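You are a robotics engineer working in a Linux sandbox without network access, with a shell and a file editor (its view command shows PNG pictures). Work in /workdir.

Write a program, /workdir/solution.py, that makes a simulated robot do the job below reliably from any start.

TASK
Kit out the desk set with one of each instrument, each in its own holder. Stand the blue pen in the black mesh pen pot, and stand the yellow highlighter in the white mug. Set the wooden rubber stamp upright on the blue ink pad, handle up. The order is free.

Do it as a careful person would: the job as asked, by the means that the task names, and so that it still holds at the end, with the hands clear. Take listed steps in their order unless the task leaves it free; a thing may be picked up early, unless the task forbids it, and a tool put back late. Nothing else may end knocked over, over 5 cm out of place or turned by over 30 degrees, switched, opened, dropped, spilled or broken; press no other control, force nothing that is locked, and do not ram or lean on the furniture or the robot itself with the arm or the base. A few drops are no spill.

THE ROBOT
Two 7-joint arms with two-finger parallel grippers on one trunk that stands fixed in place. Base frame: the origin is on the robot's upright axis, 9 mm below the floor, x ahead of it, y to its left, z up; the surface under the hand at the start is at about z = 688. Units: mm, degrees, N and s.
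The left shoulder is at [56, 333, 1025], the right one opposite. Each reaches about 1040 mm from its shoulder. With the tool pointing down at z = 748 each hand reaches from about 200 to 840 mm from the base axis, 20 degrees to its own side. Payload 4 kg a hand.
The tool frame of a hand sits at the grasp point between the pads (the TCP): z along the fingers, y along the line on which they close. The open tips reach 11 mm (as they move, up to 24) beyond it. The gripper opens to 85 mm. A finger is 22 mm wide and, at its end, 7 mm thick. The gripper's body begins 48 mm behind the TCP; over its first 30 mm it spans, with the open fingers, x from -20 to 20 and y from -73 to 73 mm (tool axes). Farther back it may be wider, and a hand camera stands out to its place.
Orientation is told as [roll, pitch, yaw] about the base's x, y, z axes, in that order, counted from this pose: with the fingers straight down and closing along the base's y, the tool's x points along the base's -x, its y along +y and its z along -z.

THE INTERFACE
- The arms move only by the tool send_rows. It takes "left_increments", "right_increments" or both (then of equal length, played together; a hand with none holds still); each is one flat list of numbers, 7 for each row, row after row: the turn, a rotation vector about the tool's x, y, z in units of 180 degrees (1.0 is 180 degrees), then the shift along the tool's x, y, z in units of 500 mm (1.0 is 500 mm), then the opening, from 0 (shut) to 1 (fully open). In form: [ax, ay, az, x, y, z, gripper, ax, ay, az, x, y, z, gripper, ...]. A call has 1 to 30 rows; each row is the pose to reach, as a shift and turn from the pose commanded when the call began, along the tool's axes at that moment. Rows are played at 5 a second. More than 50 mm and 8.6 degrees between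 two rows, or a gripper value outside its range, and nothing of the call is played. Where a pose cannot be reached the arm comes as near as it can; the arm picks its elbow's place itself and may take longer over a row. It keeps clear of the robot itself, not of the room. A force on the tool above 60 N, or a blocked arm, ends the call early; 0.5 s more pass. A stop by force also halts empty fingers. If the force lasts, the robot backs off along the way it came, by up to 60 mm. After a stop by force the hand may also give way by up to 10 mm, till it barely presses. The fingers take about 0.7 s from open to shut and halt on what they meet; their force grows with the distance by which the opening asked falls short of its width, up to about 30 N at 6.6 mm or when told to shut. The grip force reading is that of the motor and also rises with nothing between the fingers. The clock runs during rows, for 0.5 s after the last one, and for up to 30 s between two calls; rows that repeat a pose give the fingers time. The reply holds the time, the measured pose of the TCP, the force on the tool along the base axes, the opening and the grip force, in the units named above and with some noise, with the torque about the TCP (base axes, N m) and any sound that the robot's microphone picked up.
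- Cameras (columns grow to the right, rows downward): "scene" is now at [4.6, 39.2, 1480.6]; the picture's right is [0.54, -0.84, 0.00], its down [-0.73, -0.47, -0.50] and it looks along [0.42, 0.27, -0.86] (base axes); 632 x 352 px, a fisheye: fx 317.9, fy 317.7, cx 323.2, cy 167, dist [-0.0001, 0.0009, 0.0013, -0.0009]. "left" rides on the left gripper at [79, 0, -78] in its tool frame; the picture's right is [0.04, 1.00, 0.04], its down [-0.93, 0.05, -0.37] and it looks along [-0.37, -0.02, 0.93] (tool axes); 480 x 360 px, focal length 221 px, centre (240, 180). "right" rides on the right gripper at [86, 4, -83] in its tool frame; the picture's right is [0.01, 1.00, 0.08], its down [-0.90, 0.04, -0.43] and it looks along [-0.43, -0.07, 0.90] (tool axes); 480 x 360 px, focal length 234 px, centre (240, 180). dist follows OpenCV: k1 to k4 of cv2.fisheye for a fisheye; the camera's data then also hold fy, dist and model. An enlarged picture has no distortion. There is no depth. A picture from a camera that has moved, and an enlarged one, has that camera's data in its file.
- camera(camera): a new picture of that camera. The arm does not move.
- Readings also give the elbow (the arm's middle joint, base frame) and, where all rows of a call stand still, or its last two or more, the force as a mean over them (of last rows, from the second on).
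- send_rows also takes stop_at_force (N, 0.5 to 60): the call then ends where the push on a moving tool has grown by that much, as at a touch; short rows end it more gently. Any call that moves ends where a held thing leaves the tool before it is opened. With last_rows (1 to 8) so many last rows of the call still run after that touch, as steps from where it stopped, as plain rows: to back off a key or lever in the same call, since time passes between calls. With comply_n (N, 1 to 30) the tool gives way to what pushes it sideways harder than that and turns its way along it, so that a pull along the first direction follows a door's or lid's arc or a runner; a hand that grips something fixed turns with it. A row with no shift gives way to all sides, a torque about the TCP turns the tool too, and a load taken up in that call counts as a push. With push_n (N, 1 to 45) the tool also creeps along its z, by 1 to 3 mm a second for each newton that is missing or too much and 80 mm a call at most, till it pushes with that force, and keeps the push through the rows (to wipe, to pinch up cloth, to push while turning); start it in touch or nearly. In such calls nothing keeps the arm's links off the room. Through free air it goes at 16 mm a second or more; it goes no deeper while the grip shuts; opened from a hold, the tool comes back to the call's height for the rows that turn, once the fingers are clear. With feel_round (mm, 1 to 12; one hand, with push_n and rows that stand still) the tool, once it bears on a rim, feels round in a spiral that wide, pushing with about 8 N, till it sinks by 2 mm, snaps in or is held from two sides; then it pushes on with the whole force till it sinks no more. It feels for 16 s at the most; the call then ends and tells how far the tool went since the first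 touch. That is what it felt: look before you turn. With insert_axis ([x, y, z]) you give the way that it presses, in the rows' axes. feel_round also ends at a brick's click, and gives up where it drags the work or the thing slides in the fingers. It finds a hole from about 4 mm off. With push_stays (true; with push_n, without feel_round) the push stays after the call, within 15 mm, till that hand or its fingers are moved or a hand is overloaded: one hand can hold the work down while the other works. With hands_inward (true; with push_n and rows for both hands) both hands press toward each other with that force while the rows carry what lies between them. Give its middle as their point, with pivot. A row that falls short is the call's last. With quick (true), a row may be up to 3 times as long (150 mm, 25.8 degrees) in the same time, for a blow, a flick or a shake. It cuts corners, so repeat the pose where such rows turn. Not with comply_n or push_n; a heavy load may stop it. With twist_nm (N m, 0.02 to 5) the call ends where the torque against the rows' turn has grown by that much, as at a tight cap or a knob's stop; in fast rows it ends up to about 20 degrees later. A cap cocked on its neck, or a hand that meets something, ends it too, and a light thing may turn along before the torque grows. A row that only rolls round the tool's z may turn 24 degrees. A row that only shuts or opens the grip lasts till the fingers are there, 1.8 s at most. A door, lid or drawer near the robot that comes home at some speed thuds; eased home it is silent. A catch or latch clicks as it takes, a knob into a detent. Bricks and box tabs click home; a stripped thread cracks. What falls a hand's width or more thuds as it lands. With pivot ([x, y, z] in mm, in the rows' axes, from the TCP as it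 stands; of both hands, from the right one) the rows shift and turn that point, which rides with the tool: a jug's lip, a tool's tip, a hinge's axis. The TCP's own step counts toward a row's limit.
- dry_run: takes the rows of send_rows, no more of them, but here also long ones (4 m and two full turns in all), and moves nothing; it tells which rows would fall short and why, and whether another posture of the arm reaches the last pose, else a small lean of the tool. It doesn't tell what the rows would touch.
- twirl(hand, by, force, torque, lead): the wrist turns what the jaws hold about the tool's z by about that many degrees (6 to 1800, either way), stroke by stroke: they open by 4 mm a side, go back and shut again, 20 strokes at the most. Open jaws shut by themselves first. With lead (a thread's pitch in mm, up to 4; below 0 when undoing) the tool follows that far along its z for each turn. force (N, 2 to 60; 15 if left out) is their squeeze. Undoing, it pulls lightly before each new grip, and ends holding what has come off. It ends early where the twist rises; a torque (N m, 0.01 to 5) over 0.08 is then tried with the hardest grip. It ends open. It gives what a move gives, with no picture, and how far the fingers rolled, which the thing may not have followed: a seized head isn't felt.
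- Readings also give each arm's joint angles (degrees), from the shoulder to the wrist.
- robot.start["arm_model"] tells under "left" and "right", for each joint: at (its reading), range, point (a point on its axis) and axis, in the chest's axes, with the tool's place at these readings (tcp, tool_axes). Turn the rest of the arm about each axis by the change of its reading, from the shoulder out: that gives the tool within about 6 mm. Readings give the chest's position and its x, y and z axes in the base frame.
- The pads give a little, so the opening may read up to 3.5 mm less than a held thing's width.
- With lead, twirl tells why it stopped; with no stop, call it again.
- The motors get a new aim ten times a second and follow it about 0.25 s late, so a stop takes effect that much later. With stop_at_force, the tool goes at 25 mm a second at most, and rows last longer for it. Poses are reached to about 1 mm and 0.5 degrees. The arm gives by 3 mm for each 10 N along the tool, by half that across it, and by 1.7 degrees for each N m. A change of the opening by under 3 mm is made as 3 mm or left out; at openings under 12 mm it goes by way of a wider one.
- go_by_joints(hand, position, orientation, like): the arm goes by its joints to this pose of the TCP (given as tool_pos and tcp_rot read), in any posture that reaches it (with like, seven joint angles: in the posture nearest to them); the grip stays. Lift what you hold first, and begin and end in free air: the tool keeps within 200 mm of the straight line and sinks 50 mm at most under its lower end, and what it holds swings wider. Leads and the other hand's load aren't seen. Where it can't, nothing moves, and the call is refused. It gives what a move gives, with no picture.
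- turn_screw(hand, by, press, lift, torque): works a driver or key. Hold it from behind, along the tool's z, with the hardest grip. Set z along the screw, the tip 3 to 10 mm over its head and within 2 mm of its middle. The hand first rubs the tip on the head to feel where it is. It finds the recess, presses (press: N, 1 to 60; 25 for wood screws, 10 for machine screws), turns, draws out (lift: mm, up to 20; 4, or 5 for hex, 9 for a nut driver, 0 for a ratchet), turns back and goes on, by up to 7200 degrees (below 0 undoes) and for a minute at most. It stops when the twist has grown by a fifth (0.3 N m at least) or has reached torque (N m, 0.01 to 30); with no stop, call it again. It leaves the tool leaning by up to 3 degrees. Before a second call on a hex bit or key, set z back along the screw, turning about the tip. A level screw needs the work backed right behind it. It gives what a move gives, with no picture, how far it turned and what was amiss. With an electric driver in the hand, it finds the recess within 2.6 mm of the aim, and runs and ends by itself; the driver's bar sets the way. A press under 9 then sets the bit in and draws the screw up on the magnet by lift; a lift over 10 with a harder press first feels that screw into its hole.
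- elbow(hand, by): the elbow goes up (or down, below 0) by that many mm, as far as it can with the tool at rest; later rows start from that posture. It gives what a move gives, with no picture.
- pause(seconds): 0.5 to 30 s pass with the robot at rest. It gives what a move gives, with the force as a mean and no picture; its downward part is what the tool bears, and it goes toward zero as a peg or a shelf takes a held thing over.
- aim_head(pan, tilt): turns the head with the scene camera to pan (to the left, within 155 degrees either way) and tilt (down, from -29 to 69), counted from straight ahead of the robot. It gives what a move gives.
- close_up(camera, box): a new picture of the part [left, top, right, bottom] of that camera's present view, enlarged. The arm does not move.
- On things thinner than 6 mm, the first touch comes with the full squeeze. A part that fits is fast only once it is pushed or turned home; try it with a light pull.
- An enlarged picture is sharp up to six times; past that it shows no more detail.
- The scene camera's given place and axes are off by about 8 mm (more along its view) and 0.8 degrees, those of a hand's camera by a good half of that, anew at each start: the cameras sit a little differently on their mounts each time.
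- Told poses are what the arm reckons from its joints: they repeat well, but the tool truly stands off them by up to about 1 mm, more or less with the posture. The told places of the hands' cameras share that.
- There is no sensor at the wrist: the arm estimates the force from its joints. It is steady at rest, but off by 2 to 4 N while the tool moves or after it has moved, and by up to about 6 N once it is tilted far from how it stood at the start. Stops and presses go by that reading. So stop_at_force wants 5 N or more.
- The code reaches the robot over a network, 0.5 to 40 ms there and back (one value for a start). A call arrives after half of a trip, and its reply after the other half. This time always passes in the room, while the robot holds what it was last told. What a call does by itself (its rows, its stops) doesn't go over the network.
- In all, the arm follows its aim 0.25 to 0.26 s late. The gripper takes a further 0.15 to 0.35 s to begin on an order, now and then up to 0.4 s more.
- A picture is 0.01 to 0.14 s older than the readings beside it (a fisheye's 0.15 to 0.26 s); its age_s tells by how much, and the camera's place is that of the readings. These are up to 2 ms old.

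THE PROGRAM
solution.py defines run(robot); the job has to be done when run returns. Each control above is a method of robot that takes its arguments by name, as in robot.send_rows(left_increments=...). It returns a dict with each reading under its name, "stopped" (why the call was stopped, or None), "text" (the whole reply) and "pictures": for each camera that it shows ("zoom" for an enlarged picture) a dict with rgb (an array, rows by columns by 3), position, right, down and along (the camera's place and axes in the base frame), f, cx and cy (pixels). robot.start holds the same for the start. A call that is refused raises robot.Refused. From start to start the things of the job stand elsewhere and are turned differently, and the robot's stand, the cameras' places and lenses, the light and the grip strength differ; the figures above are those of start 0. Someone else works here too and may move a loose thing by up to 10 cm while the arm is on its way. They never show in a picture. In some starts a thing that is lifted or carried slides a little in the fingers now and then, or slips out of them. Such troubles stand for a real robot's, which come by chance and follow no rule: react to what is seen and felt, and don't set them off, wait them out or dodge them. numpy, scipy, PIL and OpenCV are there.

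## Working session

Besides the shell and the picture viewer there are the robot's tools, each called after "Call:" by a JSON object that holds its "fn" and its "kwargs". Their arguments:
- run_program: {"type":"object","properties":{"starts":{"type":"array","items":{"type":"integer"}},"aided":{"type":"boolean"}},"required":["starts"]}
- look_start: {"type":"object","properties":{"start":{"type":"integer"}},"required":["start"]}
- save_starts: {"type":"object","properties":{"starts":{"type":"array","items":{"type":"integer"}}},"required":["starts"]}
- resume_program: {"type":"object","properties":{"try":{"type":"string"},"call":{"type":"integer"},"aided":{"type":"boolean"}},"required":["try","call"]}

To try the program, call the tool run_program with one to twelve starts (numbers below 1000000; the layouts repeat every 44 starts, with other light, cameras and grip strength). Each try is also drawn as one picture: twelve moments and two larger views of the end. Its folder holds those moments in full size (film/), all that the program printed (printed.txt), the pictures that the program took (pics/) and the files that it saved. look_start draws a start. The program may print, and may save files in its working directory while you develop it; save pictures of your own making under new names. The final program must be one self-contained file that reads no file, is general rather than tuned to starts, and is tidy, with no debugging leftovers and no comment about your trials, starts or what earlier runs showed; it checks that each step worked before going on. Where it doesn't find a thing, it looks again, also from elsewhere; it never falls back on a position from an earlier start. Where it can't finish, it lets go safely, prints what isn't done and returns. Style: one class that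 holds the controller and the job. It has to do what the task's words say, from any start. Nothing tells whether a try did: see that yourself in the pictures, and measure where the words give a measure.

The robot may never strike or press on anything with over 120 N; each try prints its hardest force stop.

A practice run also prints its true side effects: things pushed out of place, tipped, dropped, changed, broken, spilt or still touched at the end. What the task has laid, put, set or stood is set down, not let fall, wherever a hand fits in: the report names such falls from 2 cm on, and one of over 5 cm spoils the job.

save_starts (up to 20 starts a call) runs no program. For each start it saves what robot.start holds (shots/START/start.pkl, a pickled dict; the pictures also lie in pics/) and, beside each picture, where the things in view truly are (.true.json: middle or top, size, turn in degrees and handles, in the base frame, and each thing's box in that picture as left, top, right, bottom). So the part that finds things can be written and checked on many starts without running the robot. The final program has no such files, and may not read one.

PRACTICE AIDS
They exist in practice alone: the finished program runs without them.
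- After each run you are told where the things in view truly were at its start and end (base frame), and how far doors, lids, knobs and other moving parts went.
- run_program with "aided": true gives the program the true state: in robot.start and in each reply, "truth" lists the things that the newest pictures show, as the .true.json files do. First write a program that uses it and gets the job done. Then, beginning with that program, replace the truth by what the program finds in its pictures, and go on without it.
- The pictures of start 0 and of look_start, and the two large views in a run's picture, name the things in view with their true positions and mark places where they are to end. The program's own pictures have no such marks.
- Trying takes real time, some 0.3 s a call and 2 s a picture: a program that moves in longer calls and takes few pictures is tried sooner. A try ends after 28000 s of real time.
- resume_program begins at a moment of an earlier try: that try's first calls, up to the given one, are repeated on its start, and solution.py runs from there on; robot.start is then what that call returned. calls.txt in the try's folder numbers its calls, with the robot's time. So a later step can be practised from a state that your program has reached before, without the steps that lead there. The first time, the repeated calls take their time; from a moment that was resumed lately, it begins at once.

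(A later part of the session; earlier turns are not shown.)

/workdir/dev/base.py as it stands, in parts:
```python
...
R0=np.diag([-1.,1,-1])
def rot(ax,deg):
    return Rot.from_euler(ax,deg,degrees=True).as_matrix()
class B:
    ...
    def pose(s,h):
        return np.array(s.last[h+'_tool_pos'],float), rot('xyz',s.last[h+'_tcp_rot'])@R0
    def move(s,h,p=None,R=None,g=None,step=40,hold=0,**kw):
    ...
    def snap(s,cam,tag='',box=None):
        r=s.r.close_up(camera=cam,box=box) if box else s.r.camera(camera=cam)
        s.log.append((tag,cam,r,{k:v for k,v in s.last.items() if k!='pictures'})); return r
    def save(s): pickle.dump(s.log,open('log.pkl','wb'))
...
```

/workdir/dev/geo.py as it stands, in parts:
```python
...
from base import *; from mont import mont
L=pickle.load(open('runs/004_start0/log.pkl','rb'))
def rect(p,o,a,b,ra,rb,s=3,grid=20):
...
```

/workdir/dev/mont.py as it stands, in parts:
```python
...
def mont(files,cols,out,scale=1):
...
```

View /workdir/dev/m1.png

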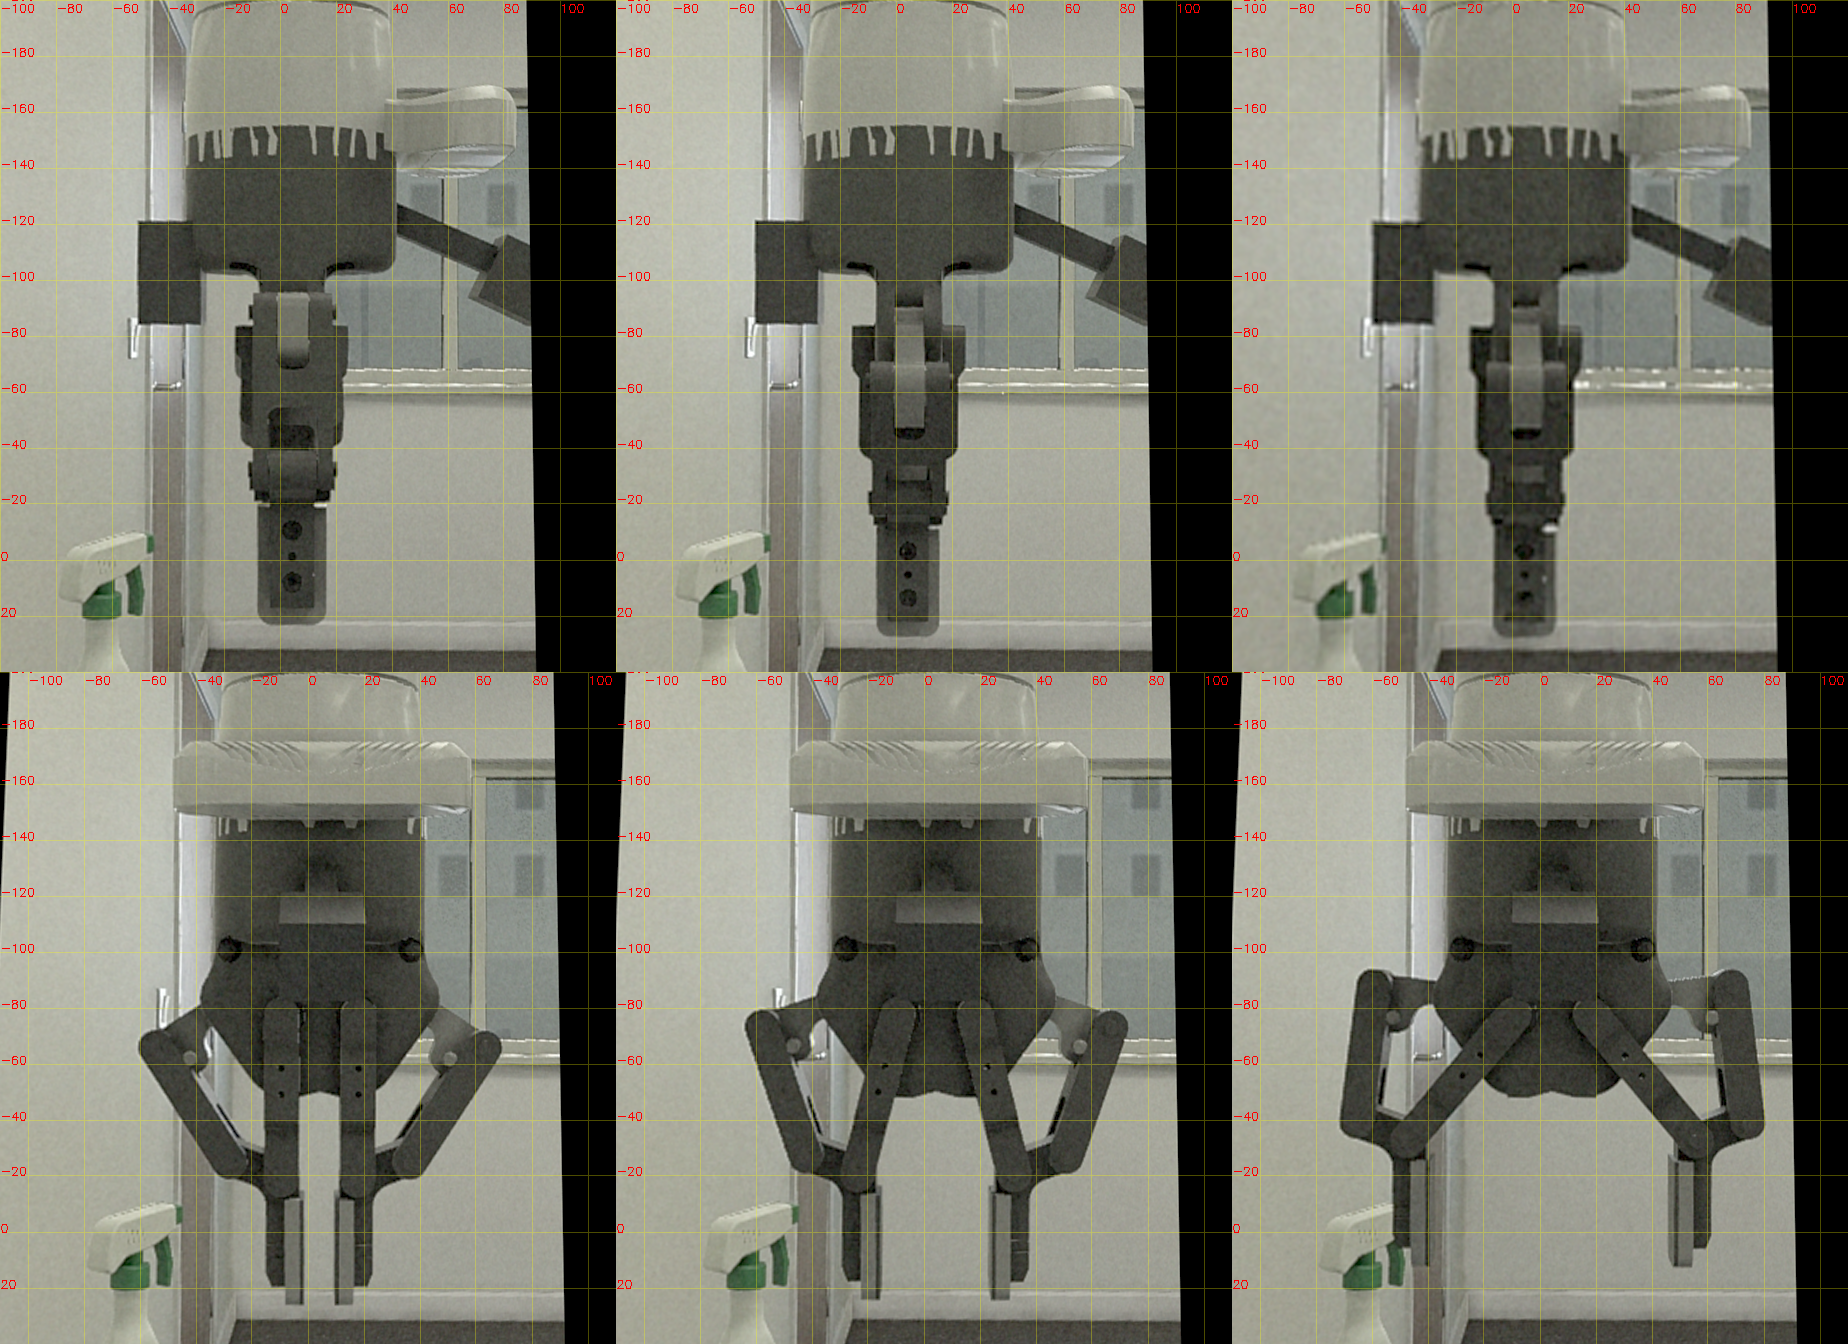

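View /workdir/dev/m2.png

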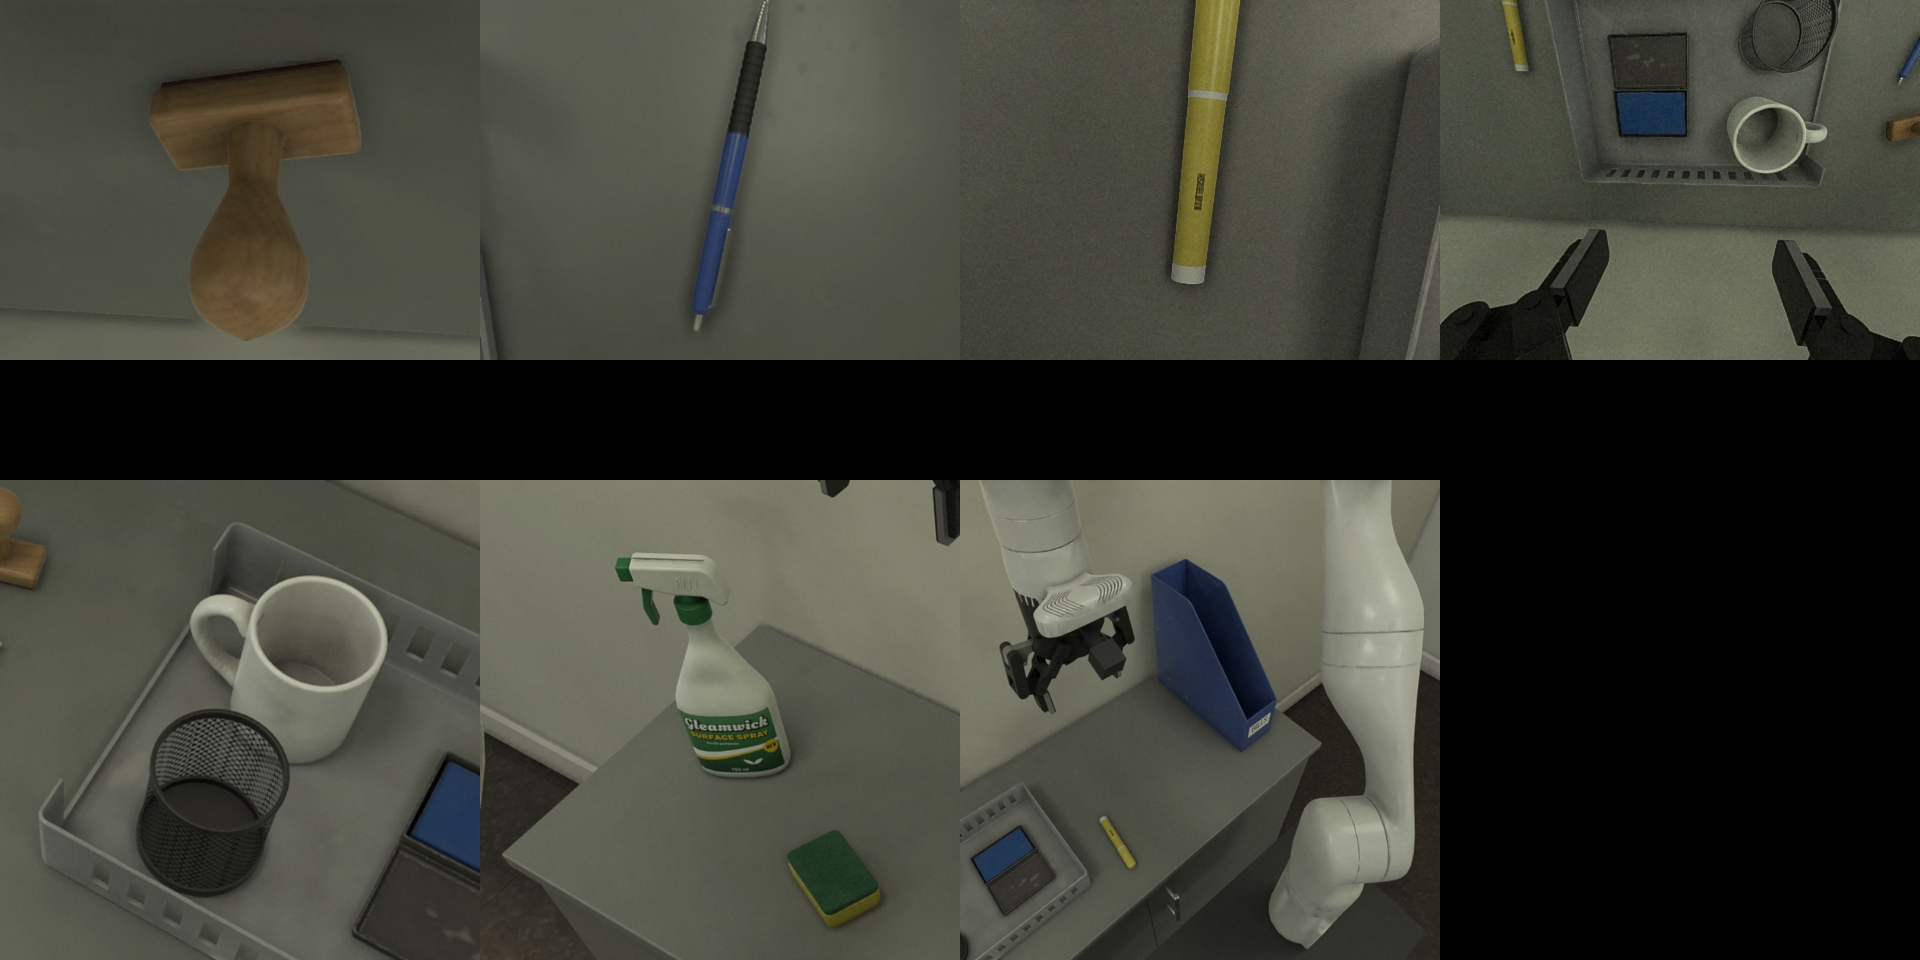

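```bash
cd /workdir; cat > dev/arm.py <<'E'
def turn(axis, angle):
    x,y,z=axis; K=np.array([[0,-z,y],[z,0,-x],[-y,x,0]])
    a=np.radians(np.asarray(angle,float))[...,None,None]
    return np.eye(3)+np.sin(a)*K+(1-np.cos(a))*(K@K)
class Arm:
    def __init__(s,start,h):
        m=start['arm_model'][h]; C=np.array(start['chest axes']).T; c=np.array(start['chest position'])
        s.at=np.array(m['at']); s.rng=np.array(m['range']); s.pt=np.array(m['point'])@C.T+c
        s.ax=np.array(m['axis'])@C.T; s.ax/=np.linalg.norm(s.ax,axis=1)[:,None]
        s.tcp=C@m['tcp']+c; s.R=C@np.array(m['tool_axes']).T
    def fk(s,q):
        q=np.atleast_2d(q); R=np.tile(np.eye(3),(len(q),1,1)); t=np.zeros((len(q),3)); P=[];A=[]
        for j in range(7):
            P.append(R@s.pt[j]+t); A.append(R@s.ax[j])
            R=R@turn(s.ax[j],q[:,j]-s.at[j]); t=P[-1]-R@s.pt[j]
        return R@s.tcp+t,R@s.R,np.stack(P,1),np.stack(A,1)
    def ik(s,p,R,q):
        q=np.atleast_2d(np.array(q,float)).copy()
        for i in range(80):
            a,Ra,P,A=s.fk(q)
            e=np.concatenate([(p-a)/300,Rot.from_matrix(R@Ra.transpose(0,2,1)).as_rotvec()],1)
            J=np.concatenate([np.cross(A,a[:,None]-P)/300,A],2).transpose(0,2,1); J[:,:,2]=0
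            d=(J.transpose(0,2,1)@np.linalg.solve(J@J.transpose(0,2,1)+1e-3*np.eye(6),e[...,None]))[...,0]
            d=np.degrees(d); d*=np.minimum(1,15/np.abs(d).max(1).clip(1e-9))[:,None]; q+=d
        return (q+180)%360-180,np.linalg.norm(e,axis=1)
E
cat > dev/t1.py <<'E'
import sys; sys.path.insert(0,'dev')
from base import *
exec(open('dev/arm.py').read())
np.set_printoptions(precision=1,suppress=True)
for k in (0,3):
  d=pickle.load(open(f'shots/{k}/start.pkl','rb'))
  for h in('left','right'):
    a=Arm(d,h); p,R,P,A=a.fk(np.zeros(7)); print(h,p,R.round(2).tolist(),P.round(1).tolist(),A.round(2).tolist())
    print(a.ik(np.array([450,100,800.]),rot('z',180)@R0,[0,30,0,90,0,60,0]))
E
python3 dev/t1.py
cat dev/base.py dev/arm.py > solution.py; cat >> solution.py <<'E'
np.set_printoptions(precision=1,suppress=True)
def run(robot):
    b=B(robot); arms={h:Arm(robot.start,h) for h in('left','right')}
    T={}
    def upd(r):
        for t in r.get('truth',[]): T[t['name']+('_top' if 'top' in t else '')]=t
    upd(robot.start)
    def go(h,p,R):
        q,e=arms[h].ik(np.array(p),R,[0,30,0,90,0,60,0]); t=time.time(); t0=b.last['time']
        b.last=robot.go_by_joints(hand=h,position=[float(x) for x in p],orientation=Rot.from_matrix(R@R0).as_euler('xyz',degrees=True).tolist(),like=q[0].tolist())
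        print('go',q[0],np.array(b.last[h+'_joint angles']),b.pose(h)[0]-p,round(time.time()-t,1),round(b.last['time']-t0,1),b.last['stopped']); b.cmd[h]=(np.array(p,float),R)
    def st(h,tag,name):
        upd(b.snap(h,tag)); r=b.last; t=T[name]; p,R=b.pose(h)
        print(tag,r['stopped'],r[h+'_tool_pos'],r[h+'_contact_force'],r[h+'_finger_gap'],r[h+'_grasp_force'],t['centre'],t['tilt'],t['foot_top_z'],'inhand',R.T@(t['centre']-p))
    Z=np.array([0,0,1.])
    for h,name,cup,az in(('left','pen','pen pot',120),('right','highlighter','mug',-100)):
        t=T[name]; c=np.array(t['centre']); L=t['size'][0]; r=t['size'][2]/2; zt=t['foot_top_z'][0]
        d=rot('z',t['yaw'])[:,0]; d=d if d[0]>0 else -d
        th=np.radians(38)
        def frame(d,th):
            z=-np.cos(th)*Z+np.sin(th)*d; x=np.cos(th)*d+np.sin(th)*Z; return np.stack([x,np.cross(z,x),z],1)
        R=frame(d,th); g=c-d*(L/2-(24 if name=='pen' else 13)); g[2]=zt
        p=g-R@[-11,0,24]
        go(h,p+100*Z,R); b.move(h,g=.4,hold=2); st(h,'above',name)
        b.move(h,p+8*Z); st(h,'near',name)
        b.move(h,p-6*Z,step=1.5,stop_at_force=5); st(h,'touch',name); print(b.last['text'][:300],p)
        b.move(h,hold=2); st(h,'rest',name)
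        b.move(h,b.cmd[h][0]+2*Z); st(h,'up',name)
        b.move(h,g=0,hold=3); st(h,'shut',name)
        p,R=b.pose(h); low=R.T@(c+d*L/2-p)
        b.move(h,p+150*Z); st(h,'lift',name)
        u=rot('z',az)[:,0]; R2=frame(u,th-np.radians(90-12))
        C=np.array(T[cup]['centre']); 
        if cup=='mug': C-=rot('z',T[cup]['yaw'])[:,0]*(T[cup]['size'][0]-T[cup]['size'][1])/2
        f,top=T[cup]['foot_top_z']; ax=R2@R.T@d
        mid=np.array([C[0],C[1],(f+top)/2])
        at=lambda z: mid+ax*(z-mid[2])/ax[2]-R2@low
        go(h,at(top+40),R2); st(h,'over',name); b.snap('scene',box=[280,60,500,250])
        b.move(h,at(f+20),step=15); st(h,'in',name)
        b.move(h,at(f-3),step=1.5,stop_at_force=5); st(h,'floor',name); b.snap('scene',box=[280,60,500,250])
        b.move(h,g=(2*r+10)/85,hold=3); st(h,'open',name)
        b.move(h,b.cmd[h][0]-R2[:,2]*60); st(h,'back',name)
        b.move(h,b.cmd[h][0]+Z*100); st(h,'back',name)
        go(h,[350,450 if h=='left' else -400,1190],rot('z',180)@R0)
    b.snap('scene',box=[280,60,500,250])
    b.save()
E
```

```text
left [[  60.   328.5 2069.3]] [[[-1.0, -0.0, 0.0], [0.0, -1.0, -0.0], [0.0, -0.0, 1.0]]] [[[60.0, 329.9, 896.3], [60.0, 335.3, 1024.7], [60.1, 341.6, 1235.1], [60.0, 335.2, 1445.5], [60.0, 328.8, 1653.9], [60.0, 328.7, 1759.8], [60.0, 328.5, 1927.3]]] [[[0.0, 0.0, -1.0], [-0.0, 1.0, 0.0], [0.0, -0.0, 1.0], [-0.0, 1.0, 0.0], [0.0, 0.0, 1.0], [-0.0, 1.0, 0.0], [0.0, -0.0, 1.0]]]
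(array([[ 30.3,  37.9,   0. , 103.9,   0. ,  38.1, -30.3]]), array([0.]))
right [[  60.1 -328.7 2069.4]] [[[-1.0, 0.0, 0.0], [-0.0, -1.0, 0.0], [0.0, 0.0, 1.0]]] [[[60.0, -330.1, 896.3], [60.0, -335.5, 1024.7], [60.0, -341.9, 1235.1], [60.0, -335.5, 1445.5], [60.1, -329.1, 1654.0], [60.1, -328.9, 1759.9], [60.0, -328.7, 1927.4]]] [[[0.0, 0.0, 1.0], [-0.0, 1.0, 0.0], [-0.0, -0.0, -1.0], [-0.0, 1.0, -0.0], [-0.0, 0.0, -1.0], [-0.0, 1.0, -0.0], [-0.0, -0.0, -1.0]]]
(array([[ 47.7,  50.5,   0. ,  75. ,   0. ,  54.4, -47.7]]), array([0.]))
left [[  60.1  328.5 2069.4]] [[[-1.0, -0.0, 0.0], [0.0, -1.0, -0.0], [0.0, -0.0, 1.0]]] [[[60.0, 329.9, 896.4], [60.0, 335.3, 1024.8], [60.1, 341.6, 1235.2], [60.0, 335.2, 1445.6], [60.0, 328.9, 1654.0], [60.1, 328.7, 1759.9], [60.1, 328.5, 1927.3]]] [[[0.0, 0.0, -1.0], [0.0, 1.0, 0.0], [0.0, 0.0, 1.0], [0.0, 1.0, -0.0], [0.0, 0.0, 1.0], [0.0, 1.0, 0.0], [0.0, -0.0, 1.0]]]
(array([[ 30.3,  37.9,   0. , 103.9,   0. ,  38.1, -30.4]]), array([0.]))
right [[  60.  -328.7 2069.5]] [[[-1.0, 0.0, -0.0], [-0.0, -1.0, 0.0], [-0.0, 0.0, 1.0]]] [[[60.0, -330.1, 896.4], [60.0, -335.4, 1024.8], [60.0, -341.8, 1235.2], [60.0, -335.5, 1445.6], [60.1, -329.1, 1654.0], [60.0, -328.9, 1760.0], [60.0, -328.7, 1927.5]]] [[[0.0, 0.0, 1.0], [-0.0, 1.0, 0.0], [0.0, -0.0, -1.0], [-0.0, 1.0, -0.0], [0.0, -0.0, -1.0], [-0.0, 1.0, -0.0], [0.0, -0.0, -1.0]]]
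(array([[ 47.7,  50.5,   0. ,  75. ,  -0. ,  54.4, -47.7]]), array([0.]))
```

Call:
{"fn": "run_program", "kwargs": {"starts": [0], "aided": true}}

```text
start 0: the program crashed; ended at 0 s after 1 calls; force stops 0; side effects: none; picture: runs/005_start0/film.png
truly, at the start (base frame, mm): pen middle [371.0, 320.0, 692.0], turned 170.0 degrees; pen pot middle [383.0, 141.0, 735.0], turned 91.0 degrees; highlighter middle [363.0, -180.0, 696.0], turned 175.0 degrees; mug middle [485.0, 153.0, 737.0], turned 93.0 degrees; rubber stamp middle [483.0, 344.0, 724.0], turned 106.0 degrees; ink pad top [475.0, -6.0, 704.0], turned 91.0 degrees; ink pad middle [443.0, -7.0, 699.0], turned 91.0 degrees; out tray middle [441.0, 58.0, 718.0], turned -179.0 degrees
truly, at the end (base frame, mm): pen middle [371.0, 320.0, 692.0], turned 170.0 degrees; pen pot middle [383.0, 141.0, 735.0], turned 91.0 degrees; highlighter middle [363.0, -180.0, 696.0], turned 175.0 degrees; mug middle [485.0, 153.0, 737.0], turned 93.0 degrees; rubber stamp middle [483.0, 344.0, 724.0], turned 106.0 degrees; ink pad top [475.0, -6.0, 704.0], turned 91.0 degrees; ink pad middle [443.0, -7.0, 699.0], turned 91.0 degrees; out tray middle [441.0, 58.0, 718.0], turned -179.0 degrees
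Traceback (most recent call last):
  File "solution.py", line 87, in run
    go(h,p+100*Z,R); b.move(h,g=.4,hold=2); st(h,'above',name)
    ~~^^^^^^^^^^^^^
  File "solution.py", line 73, in go
    b.last=robot.go_by_joints(hand=h,position=[float(x) for x in p],orientation=Rot.from_matrix(R@R0).as_euler('xyz',degrees=True).tolist(),like=q[0].tolist())
           ~~~~~~~~~~~~~~~~~~^^^^^^^^^^^^^^^^^^^^^^^^^^^^^^^^^^^^^^^^^^^^^^^^^^^^^^^^^^^^^^^^^^^^^^^^^^^^^^^^^^^^^^^^^^^^^^^^^^^^^^^^^^^^^^^^^^^^^^^^^^^^^^^^^^
Refused: it found no way there; nothing moved
```

```bash
cd /workdir; python3 - <<'E'
s=open('solution.py').read()
a=s.index("        b.last=robot.go_by_joints"); b=s.index("    def st(")
s=s[:a]+'''        q0=np.array(b.last[h+'_joint angles']); n=int(np.ceil(np.abs(q[0]-q0).max()/70))
        for k in range(1,n+1):
            qk=q0+(q[0]-q0)*k/n; pk,Rk=[x[0] for x in arms[h].fk(qk)[:2]]; t=time.time(); t0=b.last['time']
            b.last=robot.go_by_joints(hand=h,position=[float(x) for x in pk],orientation=Rot.from_matrix(Rk@R0).as_euler('xyz',degrees=True).tolist(),like=qk.tolist())
            print('go',qk,np.array(b.last[h+'_joint angles'])-qk,b.pose(h)[0]-pk,round(time.time()-t,1),round(b.last['time']-t0,1),b.last['stopped'])
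        b.cmd[h]=(np.array(p,float),R)
'''+s[b:]
s=s.replace("; print(b.last['text'][:300],p)","; print(p,[k for k in b.last if k[:5] not in('left_','right')])")
open('solution.py','w').write(s)
E
```

```text
(no output)
```

Call:
{"fn": "run_program", "kwargs": {"starts": [0], "aided": true}}

```text
start 0: the program crashed; ended at 8 s after 3 calls; force stops 0; side effects: none; picture: runs/006_start0/film.png
truly, at the start (base frame, mm): pen middle [371.0, 320.0, 692.0], turned 170.0 degrees; pen pot middle [383.0, 141.0, 735.0], turned 91.0 degrees; highlighter middle [363.0, -180.0, 696.0], turned 175.0 degrees; mug middle [485.0, 153.0, 737.0], turned 93.0 degrees; rubber stamp middle [483.0, 344.0, 724.0], turned 106.0 degrees; ink pad top [475.0, -6.0, 704.0], turned 91.0 degrees; ink pad middle [443.0, -7.0, 699.0], turned 91.0 degrees; out tray middle [441.0, 58.0, 718.0], turned -179.0 degrees
truly, at the end (base frame, mm): pen middle [371.0, 320.0, 692.0], turned 170.0 degrees; pen pot middle [383.0, 141.0, 735.0], turned 91.0 degrees; highlighter middle [363.0, -180.0, 696.0], turned 175.0 degrees; mug middle [485.0, 153.0, 737.0], turned 93.0 degrees; rubber stamp middle [483.0, 344.0, 724.0], turned 106.0 degrees; ink pad top [475.0, -6.0, 704.0], turned 91.0 degrees; sponge middle [389.0, 500.0, 703.0]; out tray middle [441.0, 58.0, 718.0], turned -179.0 degrees; ink pad middle [443.0, -7.0, 699.0], turned 91.0 degrees; surface cleaner middle [468.0, 692.0, 813.0], turned -56.0 degrees
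go [-44.1  30.7 -46.9 113.5  16.6  32.2 119.5] [ 0.1  0.  -0.1  0.1  0.4 -0.  -0.6] [-0.   0.  -0.2] 2.2 3.8 None
go [-33.4  44.9 -23.4 145.2  17.7 -27.9  73.2] [-3.5  1.2 -5.1 -0.3 -7.4  1.4  7.6] [ 0.4 -0.3  0.6] 2.2 3.7 None
Traceback (most recent call last):
  File "solution.py", line 91, in run
    go(h,p+100*Z,R); b.move(h,g=.4,hold=2); st(h,'above',name)
    ~~^^^^^^^^^^^^^
  File "solution.py", line 76, in go
    b.last=robot.go_by_joints(hand=h,position=[float(x) for x in pk],orientation=Rot.from_matrix(Rk@R0).as_euler('xyz',degrees=True).tolist(),like=qk.tolist())
           ~~~~~~~~~~~~~~~~~~^^^^^^^^^^^^^^^^^^^^^^^^^^^^^^^^^^^^^^^^^^^^^^^^^^^^^^^^^^^^^^^^^^^^^^^^^^^^^^^^^^^^^^^^^^^^^^^^^^^^^^^^^^^^^^^^^^^^^^^^^^^^^^^^^^
Refused: it found no way there; nothing moved
```

```bash
cd /workdir; sed -i 's/d=d if d\[0\]>0 else -d/d=d if d[0]<0 else -d/; s/(24 if name/(20 if name/' solution.py
sed -i "s/        go(h,p+100\*Z,R); b.move/        go(h,[400,p[1],1100],rot('z',-10 if h=='right' else 10)@R0); go(h,p+100*Z,R); b.move/" solution.py
sed -i "s/(('left','pen','pen pot',120),('right','highlighter','mug',-100))/(('left','pen','pen pot',80),('right','highlighter','mug',-90))/" solution.py
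sed -i "s/rot('z',-10 if h=='right' else 10)/rot('z',-10 if h=='right' else -12)/" solution.py
```

```text
(no output)
```

Call:
{"fn": "run_program", "kwargs": {"starts": [0], "aided": true}}

```text
start 0: the program ran to its end; ended at 105 s after 72 calls; force stops 0; side effects: none; picture: runs/007_start0/film.png
truly, at the start (base frame, mm): pen middle [371.0, 320.0, 692.0], turned 170.0 degrees; pen pot middle [383.0, 141.0, 735.0], turned 91.0 degrees; highlighter middle [363.0, -180.0, 696.0], turned 175.0 degrees; mug middle [485.0, 153.0, 737.0], turned 93.0 degrees; rubber stamp middle [483.0, 344.0, 724.0], turned 106.0 degrees; ink pad top [475.0, -6.0, 704.0], turned 91.0 degrees; ink pad middle [443.0, -7.0, 699.0], turned 91.0 degrees; out tray middle [441.0, 58.0, 718.0], turned -179.0 degrees
truly, at the end (base frame, mm): pen middle [334.0, 357.0, 692.0], turned 171.0 degrees; pen pot middle [384.0, 141.0, 735.0], turned 91.0 degrees; highlighter middle [485.0, 150.0, 754.0], turned -87.0 degrees; mug middle [485.0, 153.0, 737.0], turned 93.0 degrees; rubber stamp middle [484.0, 344.0, 724.0], turned 106.0 degrees; ink pad top [475.0, -6.0, 704.0], turned 91.0 degrees
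truly, parts that move: middle stationery cupboard door turns from 0 (shut) to 108 (open) degrees: 0 at the start, 0 to 0 on the way, 0 at the end; right stationery cupboard door turns from 0 (shut) to 108 (open) degrees: 0 at the start, 0 to 0 on the way, 0 at the end; surface cleaner trigger turns from 0 (shut) to 20 (open) degrees: -0 at the start, -0 to -0 on the way, -0 at the end
touch stopped in row 9 (right hand): the force on the tool changed by as much as was asked; the commanded pose now lies on the row's line, as far along as the tool got [414.2, -184.7, 712.7] [0.5, 1.0, 1.1] 34.3 0.0 [363.0, -180.0, 696.0] 0 [688.0, 704.0] inhand [30.2  0.3 44.9]
[ 413.9 -184.5  713.7] ['stopped', 'text', 'time', 'chest position', 'chest axes', 'head pan, tilt', 'stopped in row 9 (right hand)', 'truth', 'pictures']
rest None [414.3, -184.6, 712.7] [0.5, 1.2, 0.5] 34.3 0.0 [363.0, -180.0, 696.0] 0 [688.0, 704.0] inhand [30.3  0.2 44.9]
up None [414.4, -184.8, 715.1] [0.3, 1.5, 0.3] 34.3 0.0 [363.0, -180.0, 696.0] 0 [688.0, 704.0] inhand [28.9  0.4 46.8]
shut None [414.4, -184.9, 715.0] [0.5, 1.4, 0.3] 14.8 29.9 [363.0, -180.0, 696.0] 0 [688.0, 704.0] inhand [29.   0.5 46.8]
lift None [413.8, -184.9, 865.3] [0.1, 0.3, -0.4] 14.8 29.7 [363.0, -181.0, 846.0] 0 [838.0, 854.0] inhand [28.3 -0.5 46.6]
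go [ 13.1  46.4  -9.6  82.1 -16.2  75.8  97.4] [-0.2  0.  -0.5  0.   0.4 -0.2 -0.5] [ 0.6  0.1 -0.2] 3.6 4.0 None
go [ 20.1  43.7  -6.4  84.  -28.3  64.6  35.8] [ 0.4 -0.1  1.   0.3 -1.   0.   1.1] [ 0.1 -0.2 -0.4] 3.7 3.7 None
go [ 27.   41.   -3.2  85.9 -40.4  53.4 -25.7] [ 0.2 -0.1  0.2  0.  -0.1 -0.1  0.3] [0.4 0.3 0. ] 3.5 3.9 None
go [ 33.9  38.3   0.   87.8 -52.6  42.2 -87.2] [ 0.1  0.   0.1 -0.2  0.1  0.1  0. ] [0.3 0.2 0.3] 3.9 3.8 None
over None [487.0, 157.6, 933.5] [-0.8, -0.9, -0.4] 14.8 29.9 [487.0, 166.0, 879.0] 78 [821.0, 938.0] inhand [28.6  0.1 47.1]
in None [486.7, 133.3, 822.0] [0.6, 0.5, 1.0] 14.8 29.7 [486.0, 141.0, 768.0] 78 [710.0, 827.0] inhand [28.8  0.8 46.3]
floor stopped in row 12 (right hand): the force on the tool changed by as much as was asked; the commanded pose now lies on the row's line, as far along as the tool got [486.8, 131.2, 809.9] [-0.9, 0.8, 1.2] 14.8 30.0 [487.0, 139.0, 756.0] 78 [698.0, 814.0] inhand [28.6 -0.1 46.4]
open None [486.7, 131.4, 809.9] [-0.9, 1.0, 0.4] 26.0 0.1 [485.0, 150.0, 754.0] 68 [697.0, 811.0] inhand [21.6  1.7 54.8]
back None [486.4, 92.3, 856.3] [-0.2, 0.6, -0.7] 26.0 0.0 [485.0, 150.0, 754.0] 68 [697.0, 811.0] inhand [ 21.6   1.6 115.5]
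back None [486.7, 92.0, 954.9] [-1.2, 0.0, 0.2] 26.0 0.2 [485.0, 150.0, 754.0] 68 [697.0, 811.0] inhand [ 84.4   1.8 191.3]
go [  6.3  15.7  -0.7  87.5 -25.7  72.8 -34.5] [ 0.1  0.1  0.5  0.1 -0.4  0.1  0.7] [ 0.8 -1.3 -1.1] 2.0 3.2 None
go [-13.8  -1.6   0.   81.6  -0.   99.9  13.8] [ 6.9 -0.2  6.5  0.2  0.1 -0.1 -0.1] [ 0.5  0.6 -0. ] 2.9 3.9 None
```

```bash
cd /workdir; sed 's/: the force on the tool changed.*tool got//' runs/007_start0/printed.txt | grep -v "^go" | head -16 | cut -c1-220
```

```text
above None [419.5, 311.8, 813.9] [-1.9, -0.9, -1.8] 34.1 0.0 [371.0, 320.0, 692.0] 0 [688.0, 697.0] inhand [-36.3   0.2 126.3]
near None [419.7, 312.0, 720.7] [-2.0, -0.8, -1.7] 34.1 0.0 [334.0, 357.0, 692.0] 36 [685.0, 698.0] inhand [54.9 29.7 79.4]
touch stopped in row 9 (left hand) [419.7, 311.4, 712.6] [-3.0, -1.0, -1.1] 34.1 0.4 [334.0, 357.0, 692.0] 36 [685.0, 698.0] inhand [60.  30.3 73. ]
[419.9 311.4 713.7] ['stopped', 'text', 'time', "left joints allow a turn about the tool's z of", 'chest position', 'chest axes', 'head pan, tilt', 'stopped in row 9 (left hand)', 'truth', 'pictures']
rest None [419.7, 311.4, 712.7] [-2.9, -0.9, -1.5] 34.1 0.4 [334.0, 357.0, 692.0] 36 [685.0, 698.0] inhand [60.  30.4 73. ]
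up None [419.8, 311.6, 714.9] [-2.6, -1.0, -2.4] 34.1 0.0 [334.0, 357.0, 692.0] 36 [685.0, 698.0] inhand [58.8 30.2 74.7]
shut None [419.8, 311.6, 714.9] [-2.6, -1.0, -2.3] 0.0 23.2 [334.0, 357.0, 692.0] 36 [685.0, 698.0] inhand [58.8 30.2 74.7]
lift None [419.0, 311.3, 866.2] [-2.5, -0.6, -3.0] 0.0 22.6 [334.0, 357.0, 692.0] 36 [685.0, 698.0] inhand [-34.   30.9 193.8]
over None [378.7, 121.9, 934.3] [-2.5, 1.2, 0.1] 0.0 22.2 [334.0, 357.0, 692.0] 36 [685.0, 698.0] inhand [327.3 -84.4  41.3]
in None [382.8, 145.0, 826.0] [-1.7, 1.2, -0.2] 0.0 23.3 [334.0, 357.0, 692.0] 36 [685.0, 698.0] inhand [239.7 -84.3 -26.8]
floor None [384.3, 149.4, 803.4] [-0.8, 2.2, 0.1] 0.0 22.8 [334.0, 357.0, 692.0] 36 [685.0, 698.0] inhand [221.7 -85.  -40.7]
open None [384.3, 149.5, 803.4] [-0.7, 2.3, 0.2] 18.7 0.1 [334.0, 357.0, 692.0] 36 [685.0, 698.0] inhand [221.6 -85.  -40.7]
back None [390.7, 188.1, 849.9] [-2.7, 1.7, -0.1] 18.7 0.0 [334.0, 357.0, 692.0] 36 [685.0, 698.0] inhand [221.6 -84.6  20.1]
back None [391.0, 187.8, 949.7] [-0.8, 2.2, 0.1] 18.7 0.0 [334.0, 357.0, 692.0] 36 [685.0, 698.0] inhand [285.8 -85.1  96.7]
above None [413.9, -184.3, 813.9] [-0.2, 1.0, 1.3] 34.3 0.1 [363.0, -180.0, 696.0] 0 [688.0, 704.0] inhand [-32.3  -0.1 124.4]
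near None [414.2, -184.8, 721.7] [0.7, -0.3, 0.4] 34.3 0.0 [363.0, -180.0, 696.0] 0 [688.0, 704.0] inhand [24.5  0.4 52. ]
```

View /workdir/runs/007_start0/film.png

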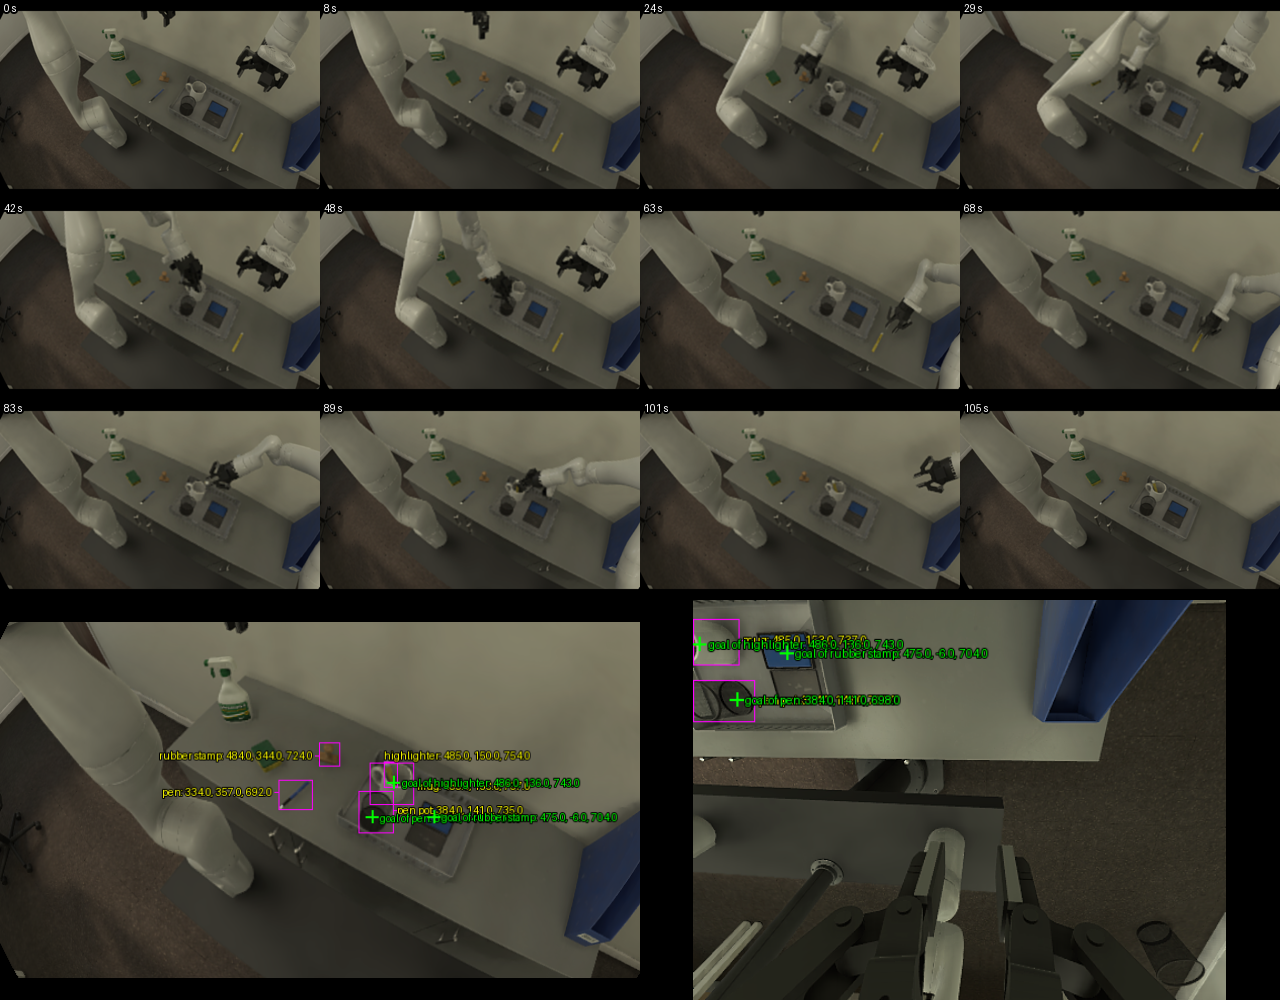

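```bash
cd /workdir; cat > dev/showlog.py <<'E'
import sys; sys.path.insert(0,'dev')
from base import *; from mont import mont
L=pickle.load(open(sys.argv[1]+'/log.pkl','rb'))
ims=[]
for tag,cam,r,st in L:
    p=list(r['pictures'].values())[0]
    if (cam=='left' and tag in('above','over')) or (cam=='right' and tag in('above','shut','lift','over','floor','back')) or cam=='scene':
        im=cv2.resize(p['rgb'][...,::-1],None,fx=360/p['rgb'].shape[0],fy=360/p['rgb'].shape[0]); cv2.putText(im,cam+tag,(5,15),0,.5,(0,255,255)); ims.append(im)
del ims[2]
mont(ims,4,'dev/m1.png',0.9)
E
python3 dev/showlog.py runs/007_start0
```

```text
(no output)
```

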